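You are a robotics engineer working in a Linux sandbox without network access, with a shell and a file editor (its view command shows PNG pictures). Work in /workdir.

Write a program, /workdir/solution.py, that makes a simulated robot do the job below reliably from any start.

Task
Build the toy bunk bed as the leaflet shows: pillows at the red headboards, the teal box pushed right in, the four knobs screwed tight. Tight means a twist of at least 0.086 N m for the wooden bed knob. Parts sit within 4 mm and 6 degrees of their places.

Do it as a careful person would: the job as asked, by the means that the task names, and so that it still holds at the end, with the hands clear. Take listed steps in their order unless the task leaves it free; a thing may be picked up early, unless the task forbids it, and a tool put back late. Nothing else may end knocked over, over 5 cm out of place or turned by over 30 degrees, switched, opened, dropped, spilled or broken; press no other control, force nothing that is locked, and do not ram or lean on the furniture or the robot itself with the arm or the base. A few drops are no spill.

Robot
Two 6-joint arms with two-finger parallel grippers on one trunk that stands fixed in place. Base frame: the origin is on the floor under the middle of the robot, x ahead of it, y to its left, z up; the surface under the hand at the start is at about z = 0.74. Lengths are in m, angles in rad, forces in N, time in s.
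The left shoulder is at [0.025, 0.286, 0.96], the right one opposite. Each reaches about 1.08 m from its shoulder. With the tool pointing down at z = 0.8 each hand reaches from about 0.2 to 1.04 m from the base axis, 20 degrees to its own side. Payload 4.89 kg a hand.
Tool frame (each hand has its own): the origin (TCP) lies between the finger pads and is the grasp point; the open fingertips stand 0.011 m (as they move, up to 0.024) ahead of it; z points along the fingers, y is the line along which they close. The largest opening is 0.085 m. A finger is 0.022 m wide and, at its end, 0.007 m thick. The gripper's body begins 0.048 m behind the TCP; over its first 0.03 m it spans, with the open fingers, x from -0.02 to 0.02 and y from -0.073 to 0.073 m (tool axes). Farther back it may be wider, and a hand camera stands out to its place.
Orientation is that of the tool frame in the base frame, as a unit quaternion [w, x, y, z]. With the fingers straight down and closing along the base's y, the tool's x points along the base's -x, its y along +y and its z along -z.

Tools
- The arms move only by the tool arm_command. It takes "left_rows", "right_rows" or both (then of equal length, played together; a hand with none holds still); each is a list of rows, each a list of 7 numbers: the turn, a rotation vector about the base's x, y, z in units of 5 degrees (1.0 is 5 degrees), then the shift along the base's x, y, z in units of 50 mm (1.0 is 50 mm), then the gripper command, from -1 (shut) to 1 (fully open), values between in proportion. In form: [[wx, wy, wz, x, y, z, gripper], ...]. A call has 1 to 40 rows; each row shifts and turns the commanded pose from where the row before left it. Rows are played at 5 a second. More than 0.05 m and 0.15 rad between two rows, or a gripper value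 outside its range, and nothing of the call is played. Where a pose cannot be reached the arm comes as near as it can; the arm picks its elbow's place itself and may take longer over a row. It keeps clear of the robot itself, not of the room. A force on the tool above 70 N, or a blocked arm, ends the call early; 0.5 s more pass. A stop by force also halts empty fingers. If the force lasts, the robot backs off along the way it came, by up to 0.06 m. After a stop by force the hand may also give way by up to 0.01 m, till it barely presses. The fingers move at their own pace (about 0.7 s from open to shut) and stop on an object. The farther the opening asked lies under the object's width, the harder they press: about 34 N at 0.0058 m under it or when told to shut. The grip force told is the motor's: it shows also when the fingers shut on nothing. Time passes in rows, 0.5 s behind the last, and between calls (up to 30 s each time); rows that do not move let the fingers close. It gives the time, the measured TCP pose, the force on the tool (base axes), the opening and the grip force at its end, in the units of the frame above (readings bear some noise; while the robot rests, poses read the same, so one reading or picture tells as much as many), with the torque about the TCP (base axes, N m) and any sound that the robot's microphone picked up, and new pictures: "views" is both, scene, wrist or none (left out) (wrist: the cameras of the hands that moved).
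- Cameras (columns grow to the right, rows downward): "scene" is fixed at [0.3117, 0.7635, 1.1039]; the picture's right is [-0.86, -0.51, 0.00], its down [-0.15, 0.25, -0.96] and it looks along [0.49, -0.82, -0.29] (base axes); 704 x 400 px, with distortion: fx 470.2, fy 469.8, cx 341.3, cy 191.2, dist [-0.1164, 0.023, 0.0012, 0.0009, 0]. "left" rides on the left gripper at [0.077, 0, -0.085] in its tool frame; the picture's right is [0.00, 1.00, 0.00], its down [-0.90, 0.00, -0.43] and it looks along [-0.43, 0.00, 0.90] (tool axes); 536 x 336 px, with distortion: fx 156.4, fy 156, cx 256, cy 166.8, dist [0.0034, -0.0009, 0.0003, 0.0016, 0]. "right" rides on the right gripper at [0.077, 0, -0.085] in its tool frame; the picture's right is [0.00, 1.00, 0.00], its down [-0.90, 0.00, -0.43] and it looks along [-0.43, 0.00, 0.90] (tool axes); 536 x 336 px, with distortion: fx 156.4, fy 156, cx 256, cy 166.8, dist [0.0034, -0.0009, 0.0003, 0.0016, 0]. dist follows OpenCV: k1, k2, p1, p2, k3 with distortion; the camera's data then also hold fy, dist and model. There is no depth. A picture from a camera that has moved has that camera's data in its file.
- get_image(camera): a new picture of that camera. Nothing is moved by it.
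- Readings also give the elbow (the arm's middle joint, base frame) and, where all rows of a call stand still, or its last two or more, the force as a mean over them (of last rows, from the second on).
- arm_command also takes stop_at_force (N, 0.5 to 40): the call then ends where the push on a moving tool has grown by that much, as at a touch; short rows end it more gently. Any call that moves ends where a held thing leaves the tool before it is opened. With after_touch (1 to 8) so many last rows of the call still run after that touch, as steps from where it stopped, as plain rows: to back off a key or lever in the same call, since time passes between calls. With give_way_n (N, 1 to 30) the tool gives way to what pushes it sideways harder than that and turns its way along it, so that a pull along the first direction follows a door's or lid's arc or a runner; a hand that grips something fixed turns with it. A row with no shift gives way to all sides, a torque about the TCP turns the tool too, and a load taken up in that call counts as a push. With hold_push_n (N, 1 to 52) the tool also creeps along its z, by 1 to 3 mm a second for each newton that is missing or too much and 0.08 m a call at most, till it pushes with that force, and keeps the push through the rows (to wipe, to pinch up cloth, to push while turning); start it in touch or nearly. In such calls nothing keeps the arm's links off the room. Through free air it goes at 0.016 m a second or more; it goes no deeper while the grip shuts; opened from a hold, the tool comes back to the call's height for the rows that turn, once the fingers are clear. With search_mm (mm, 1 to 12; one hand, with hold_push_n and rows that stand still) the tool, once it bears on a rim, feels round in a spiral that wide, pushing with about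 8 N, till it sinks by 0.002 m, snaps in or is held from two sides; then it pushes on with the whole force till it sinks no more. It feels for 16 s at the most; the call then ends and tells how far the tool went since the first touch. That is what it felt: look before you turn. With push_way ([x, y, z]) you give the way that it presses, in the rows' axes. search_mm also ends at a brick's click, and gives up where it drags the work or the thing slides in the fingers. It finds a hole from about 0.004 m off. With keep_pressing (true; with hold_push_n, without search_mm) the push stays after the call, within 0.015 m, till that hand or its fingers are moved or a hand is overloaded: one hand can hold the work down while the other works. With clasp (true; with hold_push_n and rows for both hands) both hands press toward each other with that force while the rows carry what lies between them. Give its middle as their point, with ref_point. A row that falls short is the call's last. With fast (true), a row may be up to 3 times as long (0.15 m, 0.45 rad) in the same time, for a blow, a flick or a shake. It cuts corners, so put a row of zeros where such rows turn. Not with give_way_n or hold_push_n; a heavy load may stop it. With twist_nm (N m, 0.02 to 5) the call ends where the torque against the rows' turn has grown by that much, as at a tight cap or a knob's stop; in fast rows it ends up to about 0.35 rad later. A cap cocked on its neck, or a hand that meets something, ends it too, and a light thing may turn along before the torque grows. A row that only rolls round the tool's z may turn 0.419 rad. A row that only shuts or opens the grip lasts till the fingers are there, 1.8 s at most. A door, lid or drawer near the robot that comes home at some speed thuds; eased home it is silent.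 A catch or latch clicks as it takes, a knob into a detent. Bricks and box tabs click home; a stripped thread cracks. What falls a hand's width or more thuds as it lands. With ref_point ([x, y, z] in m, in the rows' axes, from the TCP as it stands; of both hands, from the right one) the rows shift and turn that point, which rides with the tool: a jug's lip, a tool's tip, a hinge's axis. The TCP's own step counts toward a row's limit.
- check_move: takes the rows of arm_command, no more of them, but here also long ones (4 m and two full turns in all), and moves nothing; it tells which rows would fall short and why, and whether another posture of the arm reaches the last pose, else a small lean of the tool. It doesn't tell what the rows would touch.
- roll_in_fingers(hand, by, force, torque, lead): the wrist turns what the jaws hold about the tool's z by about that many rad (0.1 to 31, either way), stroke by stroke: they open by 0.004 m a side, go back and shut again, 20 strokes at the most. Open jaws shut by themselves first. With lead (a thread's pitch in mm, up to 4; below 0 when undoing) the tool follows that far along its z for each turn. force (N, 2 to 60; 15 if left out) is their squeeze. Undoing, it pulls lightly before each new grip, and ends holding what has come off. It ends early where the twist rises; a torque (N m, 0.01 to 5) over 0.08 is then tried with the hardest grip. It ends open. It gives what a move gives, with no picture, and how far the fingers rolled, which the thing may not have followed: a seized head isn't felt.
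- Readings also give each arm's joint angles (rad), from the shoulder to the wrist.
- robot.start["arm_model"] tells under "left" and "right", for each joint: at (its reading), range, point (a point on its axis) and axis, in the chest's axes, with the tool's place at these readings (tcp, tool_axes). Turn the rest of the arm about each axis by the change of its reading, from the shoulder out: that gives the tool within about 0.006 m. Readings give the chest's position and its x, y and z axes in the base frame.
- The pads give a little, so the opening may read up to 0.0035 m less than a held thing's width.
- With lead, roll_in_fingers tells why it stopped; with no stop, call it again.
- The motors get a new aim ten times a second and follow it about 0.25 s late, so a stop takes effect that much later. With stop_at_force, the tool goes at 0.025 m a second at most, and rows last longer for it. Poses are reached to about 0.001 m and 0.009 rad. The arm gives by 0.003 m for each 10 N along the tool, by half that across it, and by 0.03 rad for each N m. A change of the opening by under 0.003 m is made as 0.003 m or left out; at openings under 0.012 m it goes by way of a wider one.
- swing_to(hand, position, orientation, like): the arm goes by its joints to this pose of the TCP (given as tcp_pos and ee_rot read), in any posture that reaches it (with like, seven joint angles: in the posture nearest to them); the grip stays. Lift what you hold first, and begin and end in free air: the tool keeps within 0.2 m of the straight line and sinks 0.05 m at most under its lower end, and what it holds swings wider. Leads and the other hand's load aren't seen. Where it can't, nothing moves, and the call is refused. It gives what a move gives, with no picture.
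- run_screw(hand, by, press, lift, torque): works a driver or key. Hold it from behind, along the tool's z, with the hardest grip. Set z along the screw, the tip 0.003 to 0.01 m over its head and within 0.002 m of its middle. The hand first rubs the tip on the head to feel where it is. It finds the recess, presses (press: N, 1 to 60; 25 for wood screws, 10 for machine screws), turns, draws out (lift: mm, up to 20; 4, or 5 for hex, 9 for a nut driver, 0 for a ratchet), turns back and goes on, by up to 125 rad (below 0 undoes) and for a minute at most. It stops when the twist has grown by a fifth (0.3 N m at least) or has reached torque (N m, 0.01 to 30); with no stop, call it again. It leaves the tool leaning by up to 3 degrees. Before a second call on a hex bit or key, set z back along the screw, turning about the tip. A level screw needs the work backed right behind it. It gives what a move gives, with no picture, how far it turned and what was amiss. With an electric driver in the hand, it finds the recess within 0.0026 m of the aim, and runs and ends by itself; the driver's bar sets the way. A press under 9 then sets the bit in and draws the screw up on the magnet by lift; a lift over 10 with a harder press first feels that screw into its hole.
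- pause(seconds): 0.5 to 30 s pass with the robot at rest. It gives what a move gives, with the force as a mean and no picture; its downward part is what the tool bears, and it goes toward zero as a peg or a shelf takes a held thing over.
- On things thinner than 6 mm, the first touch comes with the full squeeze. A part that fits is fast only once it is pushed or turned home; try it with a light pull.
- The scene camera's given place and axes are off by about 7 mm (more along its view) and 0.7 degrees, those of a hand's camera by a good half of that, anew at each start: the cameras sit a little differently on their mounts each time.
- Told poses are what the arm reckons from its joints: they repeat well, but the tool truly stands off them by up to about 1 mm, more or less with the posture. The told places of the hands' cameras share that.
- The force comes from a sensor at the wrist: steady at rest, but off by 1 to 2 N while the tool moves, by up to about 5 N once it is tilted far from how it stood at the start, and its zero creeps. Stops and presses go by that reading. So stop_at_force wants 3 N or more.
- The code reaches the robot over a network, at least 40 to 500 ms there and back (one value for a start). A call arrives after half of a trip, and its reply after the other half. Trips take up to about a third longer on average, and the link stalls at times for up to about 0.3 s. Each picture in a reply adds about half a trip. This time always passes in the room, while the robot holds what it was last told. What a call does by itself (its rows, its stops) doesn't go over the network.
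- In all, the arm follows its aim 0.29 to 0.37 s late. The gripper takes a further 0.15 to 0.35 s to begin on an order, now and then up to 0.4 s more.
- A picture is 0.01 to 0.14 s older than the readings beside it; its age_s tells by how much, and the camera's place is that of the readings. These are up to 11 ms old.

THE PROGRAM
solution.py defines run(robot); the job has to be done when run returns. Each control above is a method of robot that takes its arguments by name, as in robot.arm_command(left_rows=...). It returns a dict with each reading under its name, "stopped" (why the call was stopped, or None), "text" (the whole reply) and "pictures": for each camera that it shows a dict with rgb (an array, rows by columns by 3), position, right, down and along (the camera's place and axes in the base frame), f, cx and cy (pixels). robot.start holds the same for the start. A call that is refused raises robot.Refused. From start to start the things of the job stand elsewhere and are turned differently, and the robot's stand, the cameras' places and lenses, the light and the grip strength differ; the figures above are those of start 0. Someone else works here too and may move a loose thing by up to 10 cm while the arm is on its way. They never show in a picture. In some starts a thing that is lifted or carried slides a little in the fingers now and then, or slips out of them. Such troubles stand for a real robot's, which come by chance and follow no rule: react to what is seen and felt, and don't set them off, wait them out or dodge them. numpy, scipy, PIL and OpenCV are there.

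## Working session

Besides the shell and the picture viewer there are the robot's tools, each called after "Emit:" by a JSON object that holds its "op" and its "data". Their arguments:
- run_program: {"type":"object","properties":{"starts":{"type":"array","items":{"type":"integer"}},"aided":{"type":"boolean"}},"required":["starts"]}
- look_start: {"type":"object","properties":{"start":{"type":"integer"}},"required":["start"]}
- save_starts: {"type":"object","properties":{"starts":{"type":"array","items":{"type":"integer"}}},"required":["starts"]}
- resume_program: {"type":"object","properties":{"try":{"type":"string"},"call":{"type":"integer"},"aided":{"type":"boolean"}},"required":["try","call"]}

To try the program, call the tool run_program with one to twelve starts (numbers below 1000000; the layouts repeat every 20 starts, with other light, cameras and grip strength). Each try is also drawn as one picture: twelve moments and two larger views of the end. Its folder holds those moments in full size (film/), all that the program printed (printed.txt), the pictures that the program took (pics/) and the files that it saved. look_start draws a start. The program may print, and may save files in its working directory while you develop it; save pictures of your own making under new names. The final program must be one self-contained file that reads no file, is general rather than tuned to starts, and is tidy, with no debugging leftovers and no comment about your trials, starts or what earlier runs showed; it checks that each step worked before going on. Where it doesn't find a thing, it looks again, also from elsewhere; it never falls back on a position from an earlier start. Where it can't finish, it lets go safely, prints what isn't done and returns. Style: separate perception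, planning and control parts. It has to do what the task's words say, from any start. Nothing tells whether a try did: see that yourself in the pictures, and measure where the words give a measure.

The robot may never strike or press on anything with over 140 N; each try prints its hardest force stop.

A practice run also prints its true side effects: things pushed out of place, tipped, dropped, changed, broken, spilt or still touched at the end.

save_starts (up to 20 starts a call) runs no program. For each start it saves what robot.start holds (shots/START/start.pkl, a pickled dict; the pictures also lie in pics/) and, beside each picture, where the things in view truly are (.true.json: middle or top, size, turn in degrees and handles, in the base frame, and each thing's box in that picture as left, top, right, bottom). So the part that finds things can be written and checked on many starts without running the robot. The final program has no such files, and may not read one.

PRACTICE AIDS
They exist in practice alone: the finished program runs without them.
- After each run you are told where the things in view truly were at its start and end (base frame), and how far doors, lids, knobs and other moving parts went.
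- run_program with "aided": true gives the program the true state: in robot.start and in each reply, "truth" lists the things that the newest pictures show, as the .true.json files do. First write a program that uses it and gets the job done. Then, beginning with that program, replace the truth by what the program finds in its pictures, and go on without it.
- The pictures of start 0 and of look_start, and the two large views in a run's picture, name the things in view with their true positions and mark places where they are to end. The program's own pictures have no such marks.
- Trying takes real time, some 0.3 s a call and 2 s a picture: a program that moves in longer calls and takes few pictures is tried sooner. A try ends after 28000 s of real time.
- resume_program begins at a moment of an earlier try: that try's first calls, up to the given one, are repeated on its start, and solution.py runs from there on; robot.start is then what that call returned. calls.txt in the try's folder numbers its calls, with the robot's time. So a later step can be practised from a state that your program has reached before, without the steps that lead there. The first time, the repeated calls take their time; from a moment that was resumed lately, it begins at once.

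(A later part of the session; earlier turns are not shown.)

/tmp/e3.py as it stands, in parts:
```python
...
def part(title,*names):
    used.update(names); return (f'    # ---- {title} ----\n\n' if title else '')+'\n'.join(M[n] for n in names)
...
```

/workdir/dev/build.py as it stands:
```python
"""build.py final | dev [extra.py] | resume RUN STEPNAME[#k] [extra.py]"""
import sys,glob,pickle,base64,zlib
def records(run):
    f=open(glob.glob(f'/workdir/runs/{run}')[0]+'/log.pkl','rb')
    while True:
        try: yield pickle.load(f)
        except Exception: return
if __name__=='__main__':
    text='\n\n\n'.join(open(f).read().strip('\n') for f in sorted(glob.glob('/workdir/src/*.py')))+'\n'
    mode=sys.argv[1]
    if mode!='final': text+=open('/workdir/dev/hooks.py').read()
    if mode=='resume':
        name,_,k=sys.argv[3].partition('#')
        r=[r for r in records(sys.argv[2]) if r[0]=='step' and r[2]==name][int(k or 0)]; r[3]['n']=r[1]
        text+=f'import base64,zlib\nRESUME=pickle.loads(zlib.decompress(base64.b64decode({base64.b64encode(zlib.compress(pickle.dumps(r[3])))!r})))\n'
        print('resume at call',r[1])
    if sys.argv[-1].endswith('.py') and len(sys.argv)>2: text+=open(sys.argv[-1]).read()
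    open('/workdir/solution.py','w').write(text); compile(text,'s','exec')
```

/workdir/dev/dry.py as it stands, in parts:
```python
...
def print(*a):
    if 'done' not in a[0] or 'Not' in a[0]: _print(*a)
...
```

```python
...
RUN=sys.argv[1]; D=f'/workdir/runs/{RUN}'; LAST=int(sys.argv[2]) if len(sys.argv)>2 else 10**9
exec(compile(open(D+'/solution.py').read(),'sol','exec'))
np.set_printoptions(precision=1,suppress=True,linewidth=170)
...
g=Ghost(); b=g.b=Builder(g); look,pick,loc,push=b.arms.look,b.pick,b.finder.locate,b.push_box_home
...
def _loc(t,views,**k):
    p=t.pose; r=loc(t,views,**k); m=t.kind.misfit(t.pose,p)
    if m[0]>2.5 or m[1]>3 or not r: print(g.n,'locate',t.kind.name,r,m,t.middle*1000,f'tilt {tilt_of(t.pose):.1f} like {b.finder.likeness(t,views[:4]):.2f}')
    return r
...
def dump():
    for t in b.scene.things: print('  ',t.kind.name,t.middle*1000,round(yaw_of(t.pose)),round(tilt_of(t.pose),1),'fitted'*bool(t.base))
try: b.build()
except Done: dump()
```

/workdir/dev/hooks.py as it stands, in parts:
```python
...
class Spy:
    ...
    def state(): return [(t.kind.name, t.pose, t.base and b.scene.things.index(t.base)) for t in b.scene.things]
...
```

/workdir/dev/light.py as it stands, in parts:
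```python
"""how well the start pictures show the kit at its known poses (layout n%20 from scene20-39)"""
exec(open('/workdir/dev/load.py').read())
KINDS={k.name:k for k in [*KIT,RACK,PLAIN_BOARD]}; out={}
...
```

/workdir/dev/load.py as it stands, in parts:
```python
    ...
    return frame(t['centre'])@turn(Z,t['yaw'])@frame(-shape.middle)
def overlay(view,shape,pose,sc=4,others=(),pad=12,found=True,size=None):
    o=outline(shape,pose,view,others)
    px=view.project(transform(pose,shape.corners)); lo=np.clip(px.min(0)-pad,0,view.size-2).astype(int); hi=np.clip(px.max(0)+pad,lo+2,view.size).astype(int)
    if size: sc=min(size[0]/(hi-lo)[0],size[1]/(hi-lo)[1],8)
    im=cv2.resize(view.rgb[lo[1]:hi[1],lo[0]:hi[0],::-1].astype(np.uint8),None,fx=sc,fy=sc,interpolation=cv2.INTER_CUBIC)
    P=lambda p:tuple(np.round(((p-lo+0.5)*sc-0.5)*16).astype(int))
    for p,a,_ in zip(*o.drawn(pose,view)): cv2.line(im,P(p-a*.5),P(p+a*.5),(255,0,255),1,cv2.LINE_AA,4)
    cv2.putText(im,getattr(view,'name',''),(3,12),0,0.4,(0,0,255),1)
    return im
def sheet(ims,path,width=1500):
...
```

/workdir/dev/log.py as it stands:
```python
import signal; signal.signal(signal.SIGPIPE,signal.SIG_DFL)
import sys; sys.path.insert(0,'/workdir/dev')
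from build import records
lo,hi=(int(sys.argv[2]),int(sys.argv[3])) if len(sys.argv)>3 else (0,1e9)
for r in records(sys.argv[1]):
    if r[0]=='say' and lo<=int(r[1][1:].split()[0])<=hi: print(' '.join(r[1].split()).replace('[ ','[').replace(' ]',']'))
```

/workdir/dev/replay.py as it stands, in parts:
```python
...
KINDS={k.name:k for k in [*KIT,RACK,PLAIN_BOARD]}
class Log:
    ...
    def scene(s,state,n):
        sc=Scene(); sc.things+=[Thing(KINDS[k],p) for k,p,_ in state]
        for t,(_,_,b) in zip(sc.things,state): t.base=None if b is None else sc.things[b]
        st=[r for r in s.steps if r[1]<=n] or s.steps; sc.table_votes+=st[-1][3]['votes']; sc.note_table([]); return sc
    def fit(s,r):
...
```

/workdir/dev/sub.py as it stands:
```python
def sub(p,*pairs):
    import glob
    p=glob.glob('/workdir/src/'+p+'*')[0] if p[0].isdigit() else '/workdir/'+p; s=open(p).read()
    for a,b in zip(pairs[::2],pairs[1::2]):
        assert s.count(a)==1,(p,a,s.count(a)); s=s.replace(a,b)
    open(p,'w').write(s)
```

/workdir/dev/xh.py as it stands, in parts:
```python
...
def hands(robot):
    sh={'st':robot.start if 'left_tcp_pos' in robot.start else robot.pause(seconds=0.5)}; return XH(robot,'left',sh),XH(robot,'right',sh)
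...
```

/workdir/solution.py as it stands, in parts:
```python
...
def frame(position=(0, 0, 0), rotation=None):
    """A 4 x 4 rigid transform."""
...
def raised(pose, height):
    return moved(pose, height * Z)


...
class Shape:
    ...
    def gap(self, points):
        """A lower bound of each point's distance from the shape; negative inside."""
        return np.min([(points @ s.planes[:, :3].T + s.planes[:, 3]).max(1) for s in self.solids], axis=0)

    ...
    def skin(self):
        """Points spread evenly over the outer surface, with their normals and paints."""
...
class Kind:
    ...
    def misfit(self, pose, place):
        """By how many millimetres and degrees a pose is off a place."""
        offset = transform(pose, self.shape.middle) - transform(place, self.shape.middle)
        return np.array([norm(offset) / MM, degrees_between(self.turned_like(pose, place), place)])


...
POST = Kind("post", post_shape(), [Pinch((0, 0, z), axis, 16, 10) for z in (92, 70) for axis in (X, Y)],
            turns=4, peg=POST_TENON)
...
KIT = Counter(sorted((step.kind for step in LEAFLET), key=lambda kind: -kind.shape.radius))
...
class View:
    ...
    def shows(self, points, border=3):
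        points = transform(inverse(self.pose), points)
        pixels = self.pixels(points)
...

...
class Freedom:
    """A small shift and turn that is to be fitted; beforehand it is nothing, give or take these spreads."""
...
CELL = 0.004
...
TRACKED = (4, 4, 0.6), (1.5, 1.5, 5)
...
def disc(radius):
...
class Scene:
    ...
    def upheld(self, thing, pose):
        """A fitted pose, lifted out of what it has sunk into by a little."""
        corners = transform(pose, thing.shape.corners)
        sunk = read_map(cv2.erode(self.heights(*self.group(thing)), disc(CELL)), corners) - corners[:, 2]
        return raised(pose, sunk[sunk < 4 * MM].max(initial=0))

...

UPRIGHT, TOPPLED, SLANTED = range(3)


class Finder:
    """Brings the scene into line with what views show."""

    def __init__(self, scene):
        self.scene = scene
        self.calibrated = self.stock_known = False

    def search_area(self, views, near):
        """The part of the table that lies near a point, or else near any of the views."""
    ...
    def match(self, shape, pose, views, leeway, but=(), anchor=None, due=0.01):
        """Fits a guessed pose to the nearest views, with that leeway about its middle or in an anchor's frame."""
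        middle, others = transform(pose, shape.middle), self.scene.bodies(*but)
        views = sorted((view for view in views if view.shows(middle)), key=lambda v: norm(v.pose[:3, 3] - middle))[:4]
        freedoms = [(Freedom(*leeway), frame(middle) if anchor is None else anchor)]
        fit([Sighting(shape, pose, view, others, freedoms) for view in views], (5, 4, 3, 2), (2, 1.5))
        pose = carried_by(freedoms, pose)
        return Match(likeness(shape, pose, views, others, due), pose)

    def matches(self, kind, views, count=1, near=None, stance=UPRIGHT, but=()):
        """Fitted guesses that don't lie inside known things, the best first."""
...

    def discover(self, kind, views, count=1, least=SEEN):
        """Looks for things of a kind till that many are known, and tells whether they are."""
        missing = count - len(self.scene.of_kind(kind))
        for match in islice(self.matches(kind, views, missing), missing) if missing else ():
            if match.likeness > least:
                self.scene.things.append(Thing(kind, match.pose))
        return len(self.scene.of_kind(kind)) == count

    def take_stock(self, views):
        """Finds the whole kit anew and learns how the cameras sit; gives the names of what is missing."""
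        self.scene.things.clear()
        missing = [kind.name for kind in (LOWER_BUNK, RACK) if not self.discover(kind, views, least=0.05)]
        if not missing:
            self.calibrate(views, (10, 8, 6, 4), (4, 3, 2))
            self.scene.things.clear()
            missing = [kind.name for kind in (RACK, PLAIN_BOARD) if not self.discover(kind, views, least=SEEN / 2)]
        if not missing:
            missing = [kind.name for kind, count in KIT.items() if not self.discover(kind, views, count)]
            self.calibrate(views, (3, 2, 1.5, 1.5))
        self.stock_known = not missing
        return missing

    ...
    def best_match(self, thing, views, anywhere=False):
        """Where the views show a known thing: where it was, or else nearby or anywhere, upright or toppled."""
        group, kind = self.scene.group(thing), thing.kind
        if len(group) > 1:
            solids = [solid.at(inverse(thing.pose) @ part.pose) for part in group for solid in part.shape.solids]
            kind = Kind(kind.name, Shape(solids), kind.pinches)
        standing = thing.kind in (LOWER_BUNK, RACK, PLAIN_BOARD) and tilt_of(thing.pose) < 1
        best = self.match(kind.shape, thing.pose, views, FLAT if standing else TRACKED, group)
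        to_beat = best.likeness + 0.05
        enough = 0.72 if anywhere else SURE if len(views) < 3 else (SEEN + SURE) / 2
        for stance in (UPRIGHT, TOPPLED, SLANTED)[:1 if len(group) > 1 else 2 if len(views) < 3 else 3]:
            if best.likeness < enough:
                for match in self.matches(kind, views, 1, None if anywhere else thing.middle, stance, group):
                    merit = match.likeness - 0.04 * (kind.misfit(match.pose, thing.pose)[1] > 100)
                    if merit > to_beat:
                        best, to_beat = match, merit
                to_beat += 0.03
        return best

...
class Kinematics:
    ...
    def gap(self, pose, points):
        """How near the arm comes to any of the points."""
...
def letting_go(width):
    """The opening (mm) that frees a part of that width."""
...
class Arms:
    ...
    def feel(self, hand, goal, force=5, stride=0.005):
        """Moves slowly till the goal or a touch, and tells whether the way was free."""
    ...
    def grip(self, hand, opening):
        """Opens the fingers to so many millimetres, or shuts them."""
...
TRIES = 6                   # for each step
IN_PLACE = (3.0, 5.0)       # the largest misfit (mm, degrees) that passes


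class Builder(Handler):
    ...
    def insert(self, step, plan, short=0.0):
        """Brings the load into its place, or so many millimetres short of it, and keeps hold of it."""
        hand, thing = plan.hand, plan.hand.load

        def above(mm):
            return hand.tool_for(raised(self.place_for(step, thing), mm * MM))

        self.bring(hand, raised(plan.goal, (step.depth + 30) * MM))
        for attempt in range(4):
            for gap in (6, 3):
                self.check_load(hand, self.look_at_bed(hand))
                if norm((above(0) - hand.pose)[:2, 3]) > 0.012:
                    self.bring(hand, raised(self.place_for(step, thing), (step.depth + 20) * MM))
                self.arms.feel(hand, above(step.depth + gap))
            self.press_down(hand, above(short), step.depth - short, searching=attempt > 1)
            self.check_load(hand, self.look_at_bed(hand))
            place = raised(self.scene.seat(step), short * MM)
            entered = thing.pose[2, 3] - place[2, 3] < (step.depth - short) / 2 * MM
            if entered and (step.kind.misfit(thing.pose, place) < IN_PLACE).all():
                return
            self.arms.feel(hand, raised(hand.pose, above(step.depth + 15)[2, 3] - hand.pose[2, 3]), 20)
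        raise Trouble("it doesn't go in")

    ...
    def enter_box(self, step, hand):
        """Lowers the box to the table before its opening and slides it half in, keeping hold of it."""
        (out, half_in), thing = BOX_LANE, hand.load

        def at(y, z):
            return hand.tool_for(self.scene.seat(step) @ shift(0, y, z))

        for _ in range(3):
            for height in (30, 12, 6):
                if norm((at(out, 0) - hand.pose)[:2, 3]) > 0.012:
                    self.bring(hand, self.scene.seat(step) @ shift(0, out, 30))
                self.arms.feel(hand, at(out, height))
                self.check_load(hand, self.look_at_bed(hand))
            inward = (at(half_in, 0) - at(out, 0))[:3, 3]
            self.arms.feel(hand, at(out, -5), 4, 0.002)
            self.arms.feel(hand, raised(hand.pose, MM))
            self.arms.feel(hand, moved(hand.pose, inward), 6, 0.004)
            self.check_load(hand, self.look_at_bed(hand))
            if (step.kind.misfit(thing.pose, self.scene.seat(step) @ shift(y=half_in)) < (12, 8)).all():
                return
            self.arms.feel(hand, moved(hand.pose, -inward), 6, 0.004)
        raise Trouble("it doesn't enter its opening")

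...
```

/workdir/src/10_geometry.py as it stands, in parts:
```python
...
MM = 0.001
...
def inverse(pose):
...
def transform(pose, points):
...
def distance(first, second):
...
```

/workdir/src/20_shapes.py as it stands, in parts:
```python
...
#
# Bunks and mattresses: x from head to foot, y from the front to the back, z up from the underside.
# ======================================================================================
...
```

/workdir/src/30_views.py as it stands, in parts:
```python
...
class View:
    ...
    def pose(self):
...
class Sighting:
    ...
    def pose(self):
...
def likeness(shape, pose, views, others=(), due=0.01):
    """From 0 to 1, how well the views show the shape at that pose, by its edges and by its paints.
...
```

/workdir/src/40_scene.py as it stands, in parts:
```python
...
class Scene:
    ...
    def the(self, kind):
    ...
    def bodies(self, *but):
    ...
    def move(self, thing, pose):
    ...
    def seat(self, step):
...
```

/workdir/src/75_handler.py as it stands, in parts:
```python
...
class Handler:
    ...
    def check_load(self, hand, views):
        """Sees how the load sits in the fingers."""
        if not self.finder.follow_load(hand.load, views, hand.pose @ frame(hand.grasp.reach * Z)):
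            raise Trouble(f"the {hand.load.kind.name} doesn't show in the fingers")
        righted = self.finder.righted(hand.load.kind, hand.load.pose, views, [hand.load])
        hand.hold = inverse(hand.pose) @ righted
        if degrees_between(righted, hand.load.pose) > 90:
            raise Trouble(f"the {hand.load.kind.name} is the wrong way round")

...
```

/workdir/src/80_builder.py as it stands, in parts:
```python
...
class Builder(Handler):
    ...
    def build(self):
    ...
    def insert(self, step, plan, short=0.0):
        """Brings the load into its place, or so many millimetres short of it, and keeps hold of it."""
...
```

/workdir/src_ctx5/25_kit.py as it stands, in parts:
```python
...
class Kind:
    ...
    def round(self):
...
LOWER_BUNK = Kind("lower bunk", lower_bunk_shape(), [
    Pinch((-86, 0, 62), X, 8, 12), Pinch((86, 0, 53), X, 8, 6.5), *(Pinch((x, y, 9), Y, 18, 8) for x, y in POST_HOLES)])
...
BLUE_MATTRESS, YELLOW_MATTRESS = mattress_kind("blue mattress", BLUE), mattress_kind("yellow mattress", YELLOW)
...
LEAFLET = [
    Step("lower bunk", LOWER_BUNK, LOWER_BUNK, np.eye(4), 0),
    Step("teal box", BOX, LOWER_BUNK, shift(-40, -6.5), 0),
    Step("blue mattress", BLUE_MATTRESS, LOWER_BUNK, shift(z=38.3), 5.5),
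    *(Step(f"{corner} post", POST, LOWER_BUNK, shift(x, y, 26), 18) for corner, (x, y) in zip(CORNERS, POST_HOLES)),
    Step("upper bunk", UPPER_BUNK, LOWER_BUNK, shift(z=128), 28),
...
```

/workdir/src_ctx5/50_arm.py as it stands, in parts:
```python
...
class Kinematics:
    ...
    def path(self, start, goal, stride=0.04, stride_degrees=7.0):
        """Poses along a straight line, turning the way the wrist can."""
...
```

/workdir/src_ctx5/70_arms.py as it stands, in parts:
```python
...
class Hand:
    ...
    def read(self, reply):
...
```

View /workdir/v/s.png

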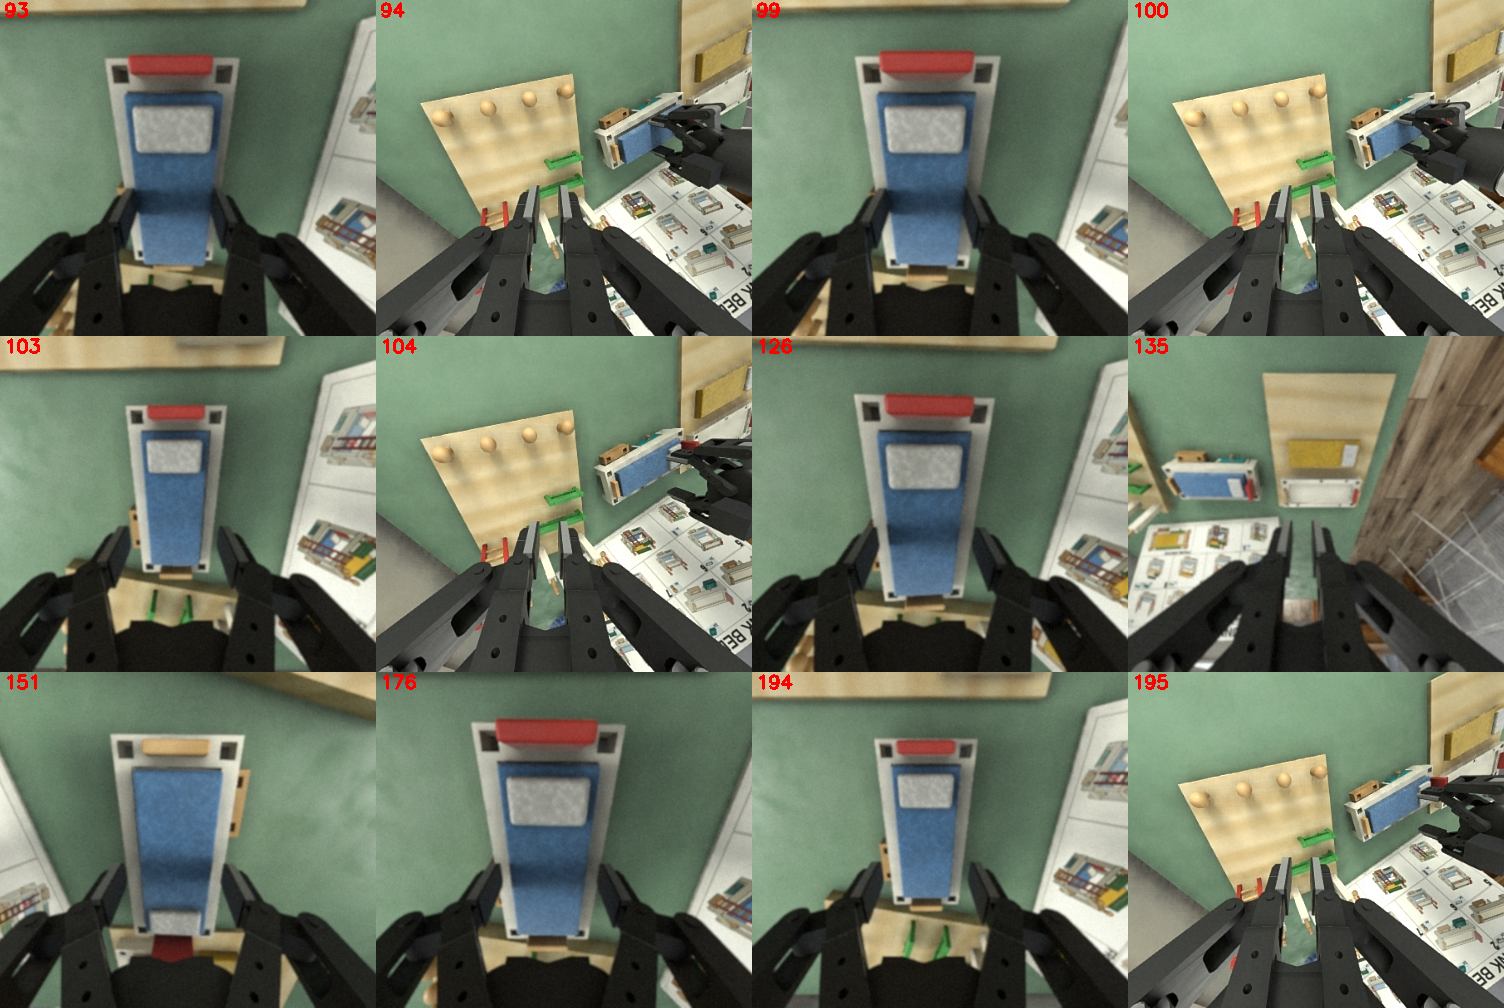

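```bash
cd /workdir && cat > /tmp/d.py <<'E'
exec(open('/workdir/dev/load.py').read()); sys.path.insert(0,'/workdir/dev')
from build import records
np.set_printoptions(precision=1)
ends=np.array([(-74,0,0),(74,0,0),(0,-29,0),(0,29,0)])*MM
for run in sorted(glob.glob('/workdir/runs/0[23]*/log.pkl'))[-42:]:
    run=run.split('/')[-2]; prev=None; out=[]
    for r in records(run):
        if r[0]!='fit': continue
        _,n,name,i,vs,state,*_=r; k=state[i][0]
        if 'mattress' not in k or name not in('follow_load','align'): continue
        st=next(s for s in LEAFLET if s.name==k); base=next(p for kk,p,_ in state if kk==st.base.name)
        rel=inverse(base@st.seat)@state[i][1]; cur=(rel[:2,3]/MM,transform(rel,ends)[:,2]/MM)
        if name=='align' and prev: out.append(f'{k[0]} held {prev[0]} {prev[1][:2]} free {cur[0]} {cur[1][:2]}')
        prev=cur
    if out: print(run[:3],run[9:],' '.join(' | '.join(out).split()).replace('[ ','[').replace(' ]',']'))
E
OMP_NUM_THREADS=1 python3 /tmp/d.py
cat > /tmp/e.py <<'E'
import sys; sys.argv=['g','034_start305','104']
src=open('/workdir/dev/ghost.py').read().replace('try: b.build()','''
al=b.finder.align
def _al(t,*a):
    al(t,*a)
    if t.kind is BLUE_MATTRESS:
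        rel=inverse(b.scene.seat(LEAFLET[2]))@t.pose; print(g.n,rel[:2,3]/MM,transform(rel,np.array([(-74,0,0),(74,0,0),(0,-29,0),(0,29,0)])*MM)[:,2]/MM,b.scene.the(LOWER_BUNK).middle/MM, b.arms.hands[0].pose[:3,3]/MM)
b.finder.align=_al
try: b.build()''').replace('except Done: dump()','except Done: pass')
exec(src)
E
OMP_NUM_THREADS=1 python3 /tmp/e.py
```

```text
022 43 b held [-1.8 -0.1] [0.2 0.6] free [-1.1 0.] [-1.2 0.9] | y held [1.4 0.5] [-0.7 1.1] free [0.7 -0.1] [0.7 1.1]
022 49 b held [-1.9 0.3] [0.3 -0.1] free [-1.9 -0.1] [0.6 1.7] | y held [-0.1 -0.6] [1. 1.5] free [0.3 -0.6] [1.3 -0.3]
022 53 b held [0.6 0.3] [0.7 0.6] free [-0.5 -0.1] [-0.3 0.6] | y held [0.4 0.3] [-0.7 0.3] free [0.2 0.3] [0.5 1.]
022 57 b held [-0.2 -0.2] [0.7 0.7] free [0.1 -0.] [-0.4 0.3] | y held [1.3 -0.1] [0.6 -0.3] free [0.9 0.2] [0.5 0.2]
023 47 b held [-0.7 -1.1] [-1.8 -0.5] free [-1.9 -0.4] [-0.6 0.]
023 60 b held [1.9 -0.2] [-1.4 -0.] free [1.6 0.1] [-2.3 -0.6]
023 62 b held [1.2 -0.1] [1.9 -1.2] free [1.4 -0.2] [2.1 -1.1] | y held [0.5 -0.3] [-0. 0.9] free [0.4 -0.] [0.4 0.7]
023 64 b held [-0.1 -0.4] [0. 0.8] free [0.2 0.1] [-1.2 0.5]
023 65 b held [-0.4 -0.2] [0.5 1.1] free [-1.6 0.7] [0.6 1.7]
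023 68 b held [1.5 0.2] [1.9 -0.8] free [1.5 -0.3] [1.1 -0.5]
023 70 b held [-2.1 -0.7] [-0.5 0.5] free [-1.1 -0.1] [-0.9 1.9] | y held [0.4 0.7] [0.4 0.9] free [0.5 0.1] [0.9 1.2]
024 66 b held [-0.3 0.2] [0.5 0.5] free [0.1 0.5] [-1.5 0.1] | y held [0.3 0.7] [0.5 0.9] free [0.2 0.8] [0.2 0.7]
024 71 b held [-0.3 -0.9] [0.2 0.7] free [-1.8 -0.6] [3.5 1.2] | y held [-0.6 -0.2] [0. 1.7] free [-1.4 -0.5] [0.2 1.2]
024 72 b held [1.1 0.2] [-0.8 0.4] free [1.5 0.2] [-1.6 -0.9] | y held [0.1 -0.3] [0.8 1.] free [-0. 0.5] [0.7 0.2]
024 75 b held [0.2 0.4] [0.7 -0.7] free [-0.3 0.1] [0.9 0.5] | y held [0.1 0.8] [0.2 -0.7] free [-0.6 0.2] [-0.7 1.1]
024 76 b held [-1.1 0.1] [-0.8 -0.3] free [-0.5 -0.] [-0.1 -1.3] | y held [0.4 0.1] [0.5 0.7] free [0.6 -0.1] [0.6 0.6]
024 78 b held [-1.8 -0.8] [0.7 0.8] free [-1.9 -0.3] [2.9 2.2] | b held [-0.3 -0.2] [0.3 0.4] free [-0.1 -0.1] [0.1 -0.1] | y held [0.7 -0.1] [-0.3 0.8] free [1.2 0.] [2.2 -0.7]
024 79 b held [-0.4 -0.5] [0.6 0.7] free [0. 0.1] [-0.5 0.2]
027 124 b held [-0.4 -0.5] [0.3 0.9] free [-0.4 -0.1] [-0.8 -0.5] | y held [0.7 0.4] [-0.7 0.2] free [0.7 -0.] [-0.6 -0.]
027 125 b held [-1.5 0.1] [0.6 -0.9] free [-0.9 0.1] [0.1 -1.8] | y held [0.4 -0.] [0.2 0.9] free [0.4 -0.3] [0.3 0.7]
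027 126 b held [0.8 -0.1] [1.7 1.3] free [0.1 -0.1] [0. 0.6] | y held [0.7 0.1] [0.5 1.] free [0.6 -0.3] [0.6 1.2]
027 127 b held [0.6 0.4] [0.3 0.7] free [1.1 0.9] [-3.1 -0.3] | y held [1.1 0.5] [-0.6 0.5] free [2.1 0.2] [1.8 -0.4]
027 128 b held [-1.6 -0.5] [0.5 -0.3] free [-2.8 -0.1] [-1.2 0.8] | y held [0.5 0.7] [0.3 0.5] free [0.3 0.2] [0.5 1.4]
027 129 b held [-0. 0.1] [0.6 0.8] free [-1.4 -0.4] [0.9 1.8] | y held [0.5 -0.1] [0.4 1.2] free [0.3 0.] [0.9 0.8]
027 130 b held [-2.1 -0.8] [-0.8 0.5] free [-1.6 -0.4] [-1.4 2.2] | y held [1.5 0.8] [0.8 0.7] free [0.9 0.5] [0.2 0.6]
027 131 b held [-1.3 -0.] [-0. -0.5] free [-2.5 0.1] [-1.5 -0.5] | y held [0.6 0.5] [0. 0.6] free [0.3 0.1] [0.3 0.5]
033 17 b held [-0.5 -0.3] [0.9 0.5] free [-0.8 0.4] [0.9 0.5] | y held [0.5 0.2] [0.6 0.3] free [0.5 0.2] [0.3 0.3]
033 18 b held [-0.2 -0.1] [-0.1 0.6] free [-1.5 0.2] [-0.2 1.4] | y held [0.6 0.4] [-0.6 0.8] free [0.2 0.1] [-0. 0.9]
033 206 b held [0. 0.] [0.6 1.2] free [0.3 0.1] [-0.2 -0.3] | y held [0.8 0.5] [-0.7 0.5] free [0.6 0.2] [-0.7 0.4]
033 214 b held [-1.8 -0.] [0.4 -0.] free [-1.2 -0.] [-0.1 -0.4] | y held [0.6 0.2] [-0.6 1.] free [0.3 -0.1] [0.3 0.6]
033 228 b held [-0.3 0.5] [0.3 -1.2] free [1.5 0.3] [1.8 -2.6] | y held [0.3 0.1] [0.3 0.6] free [0.3 0.1] [0.3 0.4]
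033 238 b held [1.1 -0.5] [-0.7 0.5] free [0.5 -0.1] [-0.7 0.4] | y held [0.1 -0.] [0.1 0.9] free [0. -0.] [0.3 0.6]
033 239 b held [0.1 -1.] [1.6 0.6] free [0.5 -0.3] [-1.2 -0.] | y held [0.5 0.4] [0.2 0.9] free [0.4 -0.3] [0.8 1.7]
033 261 b held [0.1 -0.3] [1.4 0.5] free [0.1 0.1] [-0.2 0.1] | y held [1.2 0.7] [-1.3 0.3] free [0.7 -0.2] [0.4 0.6]
033 272 b held [-0.1 -0.5] [0.1 0.2] free [-1.1 -0.] [2.4 1.] | y held [0.7 -0.1] [0.1 0.7] free [0.3 0.] [0.6 0.6]
033 293 b held [-0.5 0.3] [0.4 -1.2] free [1.3 0.1] [2.1 -2.5] | y held [1.2 1.1] [-1. 0.3] free [0.7 0.8] [0.2 0.6]
035 305 b held [-0. -0.2] [-0.5 0.4] free [-1.2 1.] [1.4 1.7] | y held [0.5 0.2] [0.4 1.4] free [0.6 0.1] [0.6 1.4]
035 309 b held [0.5 -0.6] [0.2 0.5] free [0.1 -0.] [0.4 0.6] | y held [0.5 0.7] [0.4 1.1] free [0.5 0.1] [1.5 1.2]
lower bunk: done
teal box: done
91 [ 1.4 -0.3] [34.4 38.9 36.7 36.6] [632.8 130.3 780.5] [640.8 128.3 844.2]
94 [1.  1.4] [ 8.7 10.1  9.4  9.4] [632.7 130.3 780.6] [642.  128.8 818.7]
100 [ 0.7 -0.7] [-0.5  0.8  0.4 -0.1] [633.  130.9 780.7] [640.3 129.9 809.7]
104 [-1.4  0.4] [3.7 2.1 1.4 4.4] [632.9 130.6 780.9] [640.1 129.6 853.4]
blue mattress: it doesn't sit in its place (3.1 mm, 3.0 degrees); looking again
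diverged/ended at 110 left /workdir/runs/034_start305/pics/134_left.png
```

```bash
cd /workdir && cat > /tmp/e.py <<'E'
import sys; sys.argv=['g','034_start305','120']
src=open('/workdir/dev/ghost.py').read().replace('try: b.build()','''
al=b.finder.align; keep=[]; keep2=[]
def _al(t,views,*a):
    al(t,views,*a); keep[:]=[t,t.pose,views,b.scene.seat(LEAFLET[2]),b.scene.bodies(t)]
b.finder.align=_al
td=b.track_down
def _td(t,views):
    r=td(t,views); keep2[:]=[t,t.pose,sorted(views,key=lambda v:norm(v.pose[:3,3]-t.middle))[:4],b.scene.seat(LEAFLET[2]),b.scene.bodies(t)]; raise Done
b.track_down=_td
try: b.build()''').replace('except Done: dump()','except Done: pass')
exec(src)
L=open('/workdir/dev/load.py').read(); exec(L[L.index('def overlay'):])
ims=[]
for t,p,views,seat,others in (keep,keep2):
    for P in (p,seat):
        print([round(likeness(t.shape,P,[v],others),2) for v in views],likeness(t.shape,P,views,others))
t,p,views,seat,others=keep
sheet([overlay(v,t.shape,P,others=others,size=(420,560)) for v in views for P in (p,seat)],'/workdir/v/g.png',1600)
E
OMP_NUM_THREADS=1 python3 /tmp/e.py
```

```text
lower bunk: done
teal box: done
blue mattress: it doesn't sit in its place (3.1 mm, 3.0 degrees); looking again
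120 locate blue mattress True [2.6 0.3] [641.7 131.7 797. ] tilt 3.2 like 0.47
[0.67, 0.52] 0.6446110091986292
[0.49, 0.47] 0.48183655802029196
[0.8, 0.68, 0.61, 0.62] 0.6789913584984786
[0.61, 0.63, 0.68, 0.65] 0.6497100296099999
```

View /workdir/v/g.png

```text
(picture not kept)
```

```bash
cd /workdir && python3 dev/log.py 035_start309 56 110 | grep " > " | cut -c1-130; echo; for d in runs/02[2-7]_* runs/033_*; do [ -f $d/log.pkl ] && python3 dev/log.py $(basename $d) | awk -v r=$(basename $d) '/STEP teal/{f=1} /STEP blue/{f=0} f&&/locate lower/{split($0,a,"moved \\["); split(a[2],b," "); if(b[1]>5) print r,$1,"bed moved",b[1]}'; done
```

```text
[56 169s] > r 16 5 [583.7 -139.8 790.4] F [0.5 0.8 -0.3] T -0.04 o 70.4
[58 170s] > r 2 5 [584. -140.8 790.1] F [0.3 0.7 0.1] T -0.03 o 70.4
[59 173s] > r 1 [584. -140.9 790.3] F [0.2 0.5 -0.2] T -0.03 o 56.0
[60 175s] > r 5 20 [583.9 -140.8 804.8] F [0.1 0.3 -1.] T -0.05 o 56.0
[61 177s] > l 6 [342.2 399. 959.4] F [1. 0.5 0.7] T -0.03 o 15.6
[62 182s] > r 20 [295.6 130.2 797.5] F [0.7 0.6 -0.1] T -0.02 o 56.0
[63 183s] > r 2 5 [294.8 129.8 796.1] F [0.3 0.7 -0.3] T -0.04 o 56.0
[66 186s] > r 5 5 [294.8 129.3 778.3] F [0.9 0.5 0.] T -0.01 o 56.0
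[69 189s] > r 3 5 [294.1 130.1 773.] F [1.2 0.2 0.2] T 0.0 o 56.0
[72 192s] > r 7 4 [294.3 129.6 768.] F [0. 0.4 1.] T -0.01 o 56.0 stopped in row 6 (right hand): FORCE
[73 194s] > r 2 5 [294.5 129.4 768.9] F [0.4 0.6 0.2] T -0.04 o 56.0
[74 197s] > r 13 6 [338.2 129.2 769.2] F [-0.2 0.7 -0.7] T -0.07 o 56.0
[77 204s] > r 13 6 [294.1 129.5 769.1] F [0.6 0.8 -0.6] T -0.07 o 56.0
[78 206s] > l 8 [306.2 395.3 959.9] F [0.6 0.9 0.8] T -0.01 o 15.6
[79 209s] > r 7 [329.3 130.9 797.7] F [0.4 0.5 0.4] T -0.01 o 56.0
[80 210s] > r 2 5 [329.5 130.9 797.8] F [0.9 0.9 -0.1] T -0.03 o 56.0
[83 214s] > r 6 5 [326.6 133. 777.7] F [0.8 0.7 -0.3] T -0.05 o 56.0
[86 217s] > r 3 5 [326.7 133.1 772.] F [1.2 0.1 0.1] T -0.02 o 56.0
[89 220s] > r 7 4 [326.7 133.1 767.9] F [1.1 1. 0.8] T -0.04 o 56.0 stopped in row 6 (right hand): FORCE
[90 221s] > r 2 5 [326.6 132.8 768.8] F [0.4 0.5 0.] T -0.04 o 56.0
[91 225s] > r 13 6 [371.9 130.5 768.8] F [-0.3 0.8 -0.5] T -0.05 o 56.0
[94 234s] > r 13 6 [327. 132.5 768.5] F [0.9 0.4 -0.5] T -0.04 o 56.0
[95 236s] > l 6 [339.4 397.1 960.3] F [0.4 1. 0.8] T -0.01 o 15.6
[96 238s] > r 8 [362.3 134. 799.2] F [-0.1 -0.2 -0.9] T -0.01 o 56.0
[97 240s] > r 2 5 [362.3 134. 799.3] F [0. 0.1 -0.7] T -0.02 o 56.0
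[100 243s] > r 5 5 [360.6 134.5 781.2] F [0.1 0.6 0.] T -0.02 o 56.0
[103 246s] > r 3 5 [360.4 134.5 776.] F [0.3 0.1 -0.2] T -0.01 o 56.0
[106 249s] > r 7 4 [361. 134.7 768.8] F [0.2 0.4 0.3] T -0.02 o 56.0 stopped in row 7 (right hand): FORCE
[107 250s] > r 2 5 [360.9 134.7 769.8] F [0. 0.3 0.2] T -0.01 o 56.0
[108 254s] > r 13 6 [405.3 130.8 770.1] F [-0.5 0.5 -1.2] T -0.01 o 56.0

022_start39 [63 bed moved 30.
022_start47 [80 bed moved 28.8
022_start47 [87 bed moved 32.7
022_start47 [94 bed moved 35.3
022_start47 [101 bed moved 11.5
022_start47 [122 bed moved 23.
023_start66 [246 bed moved 11.4
024_start66 [213 bed moved 29.4
```

```bash
cd /workdir && cp -r src src_ctx6 && cat > /tmp/s.py <<'E'
exec(open('/workdir/dev/sub.py').read())
sub('45','''        self.calibrated = self.stock_known = False
''','''        self.calibrated = self.stock_known = False
        self.first_views, self.first_parts = [], []     # how the room looked when the stock was taken
''',
'''        middle, others = transform(pose, shape.middle), self.scene.bodies(*but)
        views = sorted((view for view in views if view.shows(middle)), key=lambda v: norm(v.pose[:3, 3] - middle))[:4]
        freedoms = [(Freedom(*leeway), frame(middle) if anchor is None else anchor)]
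''','''        middle, others = transform(pose, shape.middle), self.scene.bodies(*but)
        views, freedoms = nearest(views, middle), [(Freedom(*leeway), frame(middle) if anchor is None else anchor)]
''',
'''UPRIGHT, TOPPLED, SLANTED = range(3)
''','''UPRIGHT, TOPPLED, SLANTED = range(3)


def nearest(views, point):
    """The few views that show a point best."""
    return sorted((view for view in views if view.shows(point)), key=lambda view: norm(view.pose[:3, 3] - point))[:4]
''',
'''    def discover(self''','''    def backdrop(self, shape, match):
        """Whether a match is a pattern of the room, such as a print: it showed there before any part came by."""
        surface = transform(match.pose, shape.skin[0][:300])
        if any(part.gap(transform(inverse(place), surface)).min() < 0 for part, place in self.first_parts):
            return False
        return likeness(shape, match.pose, nearest(self.first_views, surface.mean(0)), self.first_parts,
                        due=1) > match.likeness / 2

    def discover(self''',
'''        self.stock_known = not missing
''','''        self.stock_known, self.first_views = not missing, views
        self.first_parts = [(thing.shape, thing.pose) for thing in self.scene.things if thing.kind in KIT]
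''',
'''        to_beat = best.likeness + 0.05
''','''        to_beat, left_behind = best.likeness + 0.05, 0 if anywhere else 0.6 * best.likeness
''',
'''                    merit = match.likeness - 0.04 * (kind.misfit(match.pose, thing.pose)[1] > 100)
                    if merit > to_beat:
''','''                    off, turned = kind.misfit(match.pose, thing.pose)
                    merit = match.likeness - 0.04 * (turned > 100) - left_behind * (off > kind.shape.radius / MM)
                    if merit > to_beat and not self.backdrop(kind.shape, match):
''')
sub('40','disc(CELL)), corners)','disc(2 * CELL)), corners)')
sub('80','''IN_PLACE = (3.0, 5.0)       # the largest misfit (mm, degrees) that passes
''','''SEATED = (3.0, 5.0)         # the largest misfit (mm, degrees) with which a part is let go
IN_PLACE = (4.0, 6.0)       # and with which it may be seen afterwards
''','''misfit(thing.pose, place) < IN_PLACE''','''misfit(thing.pose, place) < SEATED''',
'''        """Lowers the box to the table before its opening and slides it half in, keeping hold of it."""''',
'''        """Lets the box settle flat on the table before its opening, takes hold again and slides it half in."""''',
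'''            self.arms.feel(hand, raised(hand.pose, MM))
''','''            for opening in (letting_go(hand.opening), 0):
                self.arms.grip(hand, opening)
            self.arms.feel(hand, raised(hand.pose, MM))
''')
E
python3 /tmp/s.py && python3 dev/build.py final && awk 'length>120' src/*.py
sed -i "s#exec(compile(open(D+'/solution.py').read(),'sol','exec'))#exec(compile(open(os.environ.get('SOL',D+'/solution.py')).read(),'sol','exec'))#" dev/ghost.py
cat > /tmp/f.py <<'E'
import sys; sys.argv=['g','034_start309','133']
src=open('/workdir/dev/ghost.py').read().replace('try: b.build()','''
keep=[]
def _loc2(t,views,**k):
    keep[:]=[t,t.pose,views]; r=_loc(t,views,**k)
    if g.n==133: raise Done
    return r
b.finder.locate=_loc2
try: b.build()''').replace('except Done: dump()','except Done: pass')
exec(src)
t,p0,views=keep; f=b.finder; print(t.middle*1000)
for st in (0,1):
  for m in list(f.matches(POST,views,1,t.middle,st,[t]))[:4]:
    mid=transform(m.pose,t.shape.middle); V=nearest(f.first_views,mid)
    print(st,mid*1000,round(m.likeness,2),f.backdrop(t.shape,m),round(likeness(t.shape,m.pose,V,f.first_parts,due=1),2),[round(likeness(t.shape,m.pose,[v],f.first_parts),2) for v in V], 'refit',round(f.match(t.shape,m.pose,V,TRACKED,[t]).likeness,2))
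E
SOL=/workdir/solution.py OMP_NUM_THREADS=1 python3 /tmp/f.py
```

```text
lower bunk: done
teal box: done
blue mattress: done
back head post: done
[767.4 -95.9 811. ]
0 [767.3 -95.8 810.5] 0.37 False 0.49 [0.53, 0.49, 0.54, 0.35] refit 0.53
0 [ 703.9 -189.7  810.5] 0.05 False 0.02 [0.01, 0.01, 0.01, 0.06] refit 0.04
0 [ 733.9 -203.4  810.5] 0.04 True 0.04 [0.05, 0.01, 0.01, 0.11] refit 0.04
1 [853.6 -39.5 747.9] 0.47 True 0.29 [0.24, 0.35, 0.25, 0.2] refit 0.42
1 [852.9 -36.3 747.9] 0.43 True 0.25 [0.2, 0.29, 0.29, 0.07] refit 0.32
1 [ 906.9 -135.9  747.9] 0.31 True 0.22 [0.31, 0.18, 0.17, 0.09] refit 0.24
1 [ 842.3 -132.3  805. ] 0.27 True 0.15 [0.16, 0.19, 0.12, 0.09] refit 0.19
```

```bash
cd /workdir && cat > /tmp/g.py <<'E'
exec(open('/workdir/dev/replay.py').read())
N={"lower bunk": "lower toy", "upper bunk": "upper toy", "blue mattress": "blue", "yellow mattress": "yellow", "post": "bed post","long rail": "long", "short rail": "short", "ladder": "ladder", "teal box": "bed box", "knob": "bed knob"}
rows=[]
for d in sorted(glob.glob('/workdir/runs/0*/log.pkl')):
    run=d.split('/')[-2]
    if int(run[:3])<22: continue
    L=Log(run)
    if not L.steps or L.steps[0][2]!='lower bunk' or L.steps[0][1]>25: continue
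    st=L.steps[0][3]; ks=sorted(L.pics)[4:12]
    _,_,first,_=L.fit(('fit',ks[-1],'x',0,ks,st['things'],st['things'][0][1],[c[0] for c in st['cams']],None))
    parts=[(KINDS[k].shape,p) for k,p,_ in st['things'] if k in N]
    last={}
    for r in L.fits:
        k,p,_=r[5][r[3]]
        if r[2]!='locate' or k not in N: continue
        old=last.get(r[3],st['things'][r[3]][1]); last[r[3]]=p
        if distance(old,p)<0.01: continue
        f,t,views,_=L.fit(r); f.scene.move(t,p); sh=t.shape; mid=t.middle
        err=min([norm(x['centre']-mid) for v in views for x in v.truth if N[k] in x['name']],default=np.nan)
        like=f.likeness(t,nearest(views,mid)); surface=transform(p,sh.skin[0][:300])
        ex=any(part.gap(transform(inverse(place),surface)).min()<0 for part,place in parts)
        b=likeness(sh,p,nearest(first,mid),parts,due=1)
        if not ex: rows.append((b/max(like,.01),run,r[1],k,round(like,2),round(b,2),round(err*1000,1)))
print(len(rows))
for r in sorted(rows,reverse=True)[:8]: print(r)
print('wrong finds'); [print(r) for r in rows if r[-1]>12]
E
OMP_NUM_THREADS=1 timeout 570 python3 /tmp/g.py
```

```text
210
(1.6509987614623758, '023_start68', 329, 'upper bunk', 0.17, 0.28, np.float64(171.3))
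(1.4508208403480387, '027_start125', 352, 'post', 0.31, 0.45, np.float64(159.0))
(1.4061915859939769, '027_start125', 272, 'post', 0.32, 0.45, np.float64(183.4))
(1.3211109203593592, '023_start68', 308, 'upper bunk', 0.11, 0.15, np.float64(215.1))
(1.2651798220471664, '023_start68', 383, 'upper bunk', 0.22, 0.28, np.float64(181.3))
(1.1162029261836854, '023_start65', 379, 'upper bunk', 0.39, 0.44, np.float64(237.5))
(1.0428916874434044, '023_start65', 330, 'upper bunk', 0.25, 0.26, np.float64(698.0))
(1.03531266705664, '023_start68', 350, 'upper bunk', 0.36, 0.38, np.float64(177.8))
wrong finds
(0.5732265068240117, '023_start47', 264, 'upper bunk', 0.25, 0.14, np.float64(656.6))
(0.15542332477450235, '023_start47', 287, 'upper bunk', 0.52, 0.08, np.float64(34.7))
(0.19957125005658402, '023_start47', 333, 'upper bunk', 0.39, 0.08, np.float64(17.1))
(0.8123350138404118, '023_start47', 347, 'upper bunk', 0.11, 0.09, np.float64(39.5))
(0.4493179532589882, '023_start47', 364, 'upper bunk', 0.33, 0.15, np.float64(645.1))
(1.0428916874434044, '023_start65', 330, 'upper bunk', 0.25, 0.26, np.float64(698.0))
(0.5410352911619806, '023_start65', 344, 'upper bunk', 0.32, 0.17, np.float64(576.5))
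(0.025119909424624796, '023_start65', 358, 'upper bunk', 0.26, 0.01, np.float64(551.8))
(1.1162029261836854, '023_start65', 379, 'upper bunk', 0.39, 0.44, np.float64(237.5))
(0.5994788415590412, '023_start65', 452, 'upper bunk', 0.32, 0.19, np.float64(377.8))
(0.002429191289322434, '023_start66', 120, 'teal box', 0.5, 0.0, np.float64(25.4))
(0.002201812846432525, '023_start66', 159, 'teal box', 0.58, 0.0, np.float64(22.3))
(0.09087952113334992, '023_start66', 168, 'teal box', 0.0, 0.0, np.float64(26.9))
(0.004123892276019395, '023_start66', 220, 'teal box', 0.27, 0.0, np.float64(24.1))
(0.002703040502766002, '023_start66', 229, 'teal box', 0.46, 0.0, np.float64(13.8))
(0.002189837095650894, '023_start66', 253, 'teal box', 0.55, 0.0, np.float64(16.2))
(0.6224044311989879, '023_start68', 287, 'upper bunk', 0.22, 0.14, np.float64(662.6))
(1.3211109203593592, '023_start68', 308, 'upper bunk', 0.11, 0.15, np.float64(215.1))
(1.6509987614623758, '023_start68', 329, 'upper bunk', 0.17, 0.28, np.float64(171.3))
(1.03531266705664, '023_start68', 350, 'upper bunk', 0.36, 0.38, np.float64(177.8))
(1.011510840473408, '023_start68', 359, 'upper bunk', 0.08, 0.08, np.float64(143.1))
(1.2651798220471664, '023_start68', 383, 'upper bunk', 0.22, 0.28, np.float64(181.3))
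(0.8251273887188041, '023_start68', 467, 'upper bunk', 0.39, 0.32, np.float64(177.4))
(0.04941570067865842, '023_start68', 476, 'upper bunk', 0.46, 0.02, np.float64(40.0))
(0.4443674989170677, '023_start68', 496, 'upper bunk', 0.3, 0.13, np.float64(630.5))
(0.008242256930982721, '024_start66', 835, 'short rail', 0.27, 0.0, np.float64(245.4))
(0.0055105820232670515, '024_start66', 884, 'short rail', 0.77, 0.0, np.float64(244.4))
(0.10753632826532933, '024_start66', 893, 'short rail', 0.01, 0.0, np.float64(277.3))
(0.003752986138804257, '024_start71', 693, 'long rail', 0.62, 0.0, np.float64(14.6))
(0.0017172110205408984, '024_start71', 814, 'short rail', 0.4, 0.0, np.float64(906.9))
(0.0011814589121799232, '024_start71', 866, 'short rail', 0.53, 0.0, np.float64(906.6))
(0.002363002300514386, '024_start71', 949, 'short rail', 0.48, 0.0, np.float64(833.6))
(0.002434571929969544, '024_start71', 965, 'post', 0.69, 0.0, np.float64(26.6))
(0.0009962225798179967, '024_start76', 795, 'short rail', 0.61, 0.0, np.float64(225.4))
(1.4061915859939769, '027_start125', 272, 'post', 0.32, 0.45, np.float64(183.4))
(0.0728463201700719, '027_start125', 328, 'post', 0.15, 0.01, np.float64(21.8))
(1.4508208403480387, '027_start125', 352, 'post', 0.31, 0.45, np.float64(159.0))
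(0.0018418626246945581, '027_start127', 744, 'long rail', 0.53, 0.0, np.float64(20.5))
```

```bash
cd /workdir && sed -i '/^print(len(rows))/,$d' /tmp/g.py && cat >> /tmp/g.py <<'E'
good=[r for r in rows if r[-1]<=12]; print(len(good))
for r in sorted(good,reverse=True)[:6]: print(round(r[0],2),*r[1:])
E
OMP_NUM_THREADS=1 timeout 570 python3 /tmp/g.py; cat dev/xdrop.py
```

```text
162
0.12 023_start65 560 lower bunk 0.56 0.07 1.7
0.09 022_start38 173 post 0.6 0.05 1.2
0.09 023_start65 484 post 0.59 0.05 0.9
0.09 027_start124 165 post 0.54 0.05 2.7
0.09 023_start65 567 lower bunk 0.63 0.05 0.9
0.08 033_start261 436 knob 0.57 0.05 1.1
DROP_P = 0.3
def EXTRA(b, spy):
    rng = np.random.default_rng(int(spy.start["pictures"]["left"]["rgb"].sum()) if "pictures" in spy.start else 1); ac = spy.arm_command; seen = set()
    def arm_command(**k):
        for h in b.arms.hands:
            rows = k.get(h.side + "_rows")
            if rows and h.load and len(k) == 1 and len(rows) > 9 and id(h.load) not in seen:
                seen.add(id(h.load))
                if rng.random() < DROP_P * (0.6 if h.load.kind in (POST, KNOB, UPPER_BUNK) else 1.6):
                    n = int(rng.integers(1, len(rows) - 2)); o = min(h.opening + 10, 85) / 42.5 - 1
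                    spy.say("DROP", h.load.kind.name, n, len(rows))
                    ac(**{h.side + "_rows": rows[:n] + [r[:6] + [o] for r in rows[n:n + 4]]})
                    if h.load.kind in (POST, LADDER, LOWER_BUNK, UPPER_BUNK) or n > len(rows) - 7: ac(**{h.side + "_rows": [[0, 0, 0, 0, 0, 0.5, o]] * 1})
                    r = ac(**{h.side + "_rows": [[0, 0, 0, 0, 0, 0, -1]]})
                    return {**r, "stopped": "the held thing left the tool"}
        return ac(**k)
    spy.arm_command = arm_command
```

```bash
cd /workdir && python3 - <<'E'
exec(open('/workdir/dev/sub.py').read())
sub('45','''        return likeness(shape, match.pose, nearest(self.first_views, surface.mean(0)), self.first_parts,
                        due=1) > match.likeness / 2
''','''        views = nearest(self.first_views, surface.mean(0))
        return likeness(shape, match.pose, views, self.first_parts, due=1) > match.likeness / 3
''')
E
python3 dev/build.py final && cp solution.py dev/final_036.py && awk 'length>120' solution.py; OMP_NUM_THREADS=1 python3 dev/dry.py 25 | tail -3
```

```text
25 short rail  r[0,0,54]>[0,0,53] t[0,0,57] +14   
25 ladder  r[0,0,70]>[0,0,57] t[0,0,172] +14   
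25 site [650. 130.] rows 2695
```

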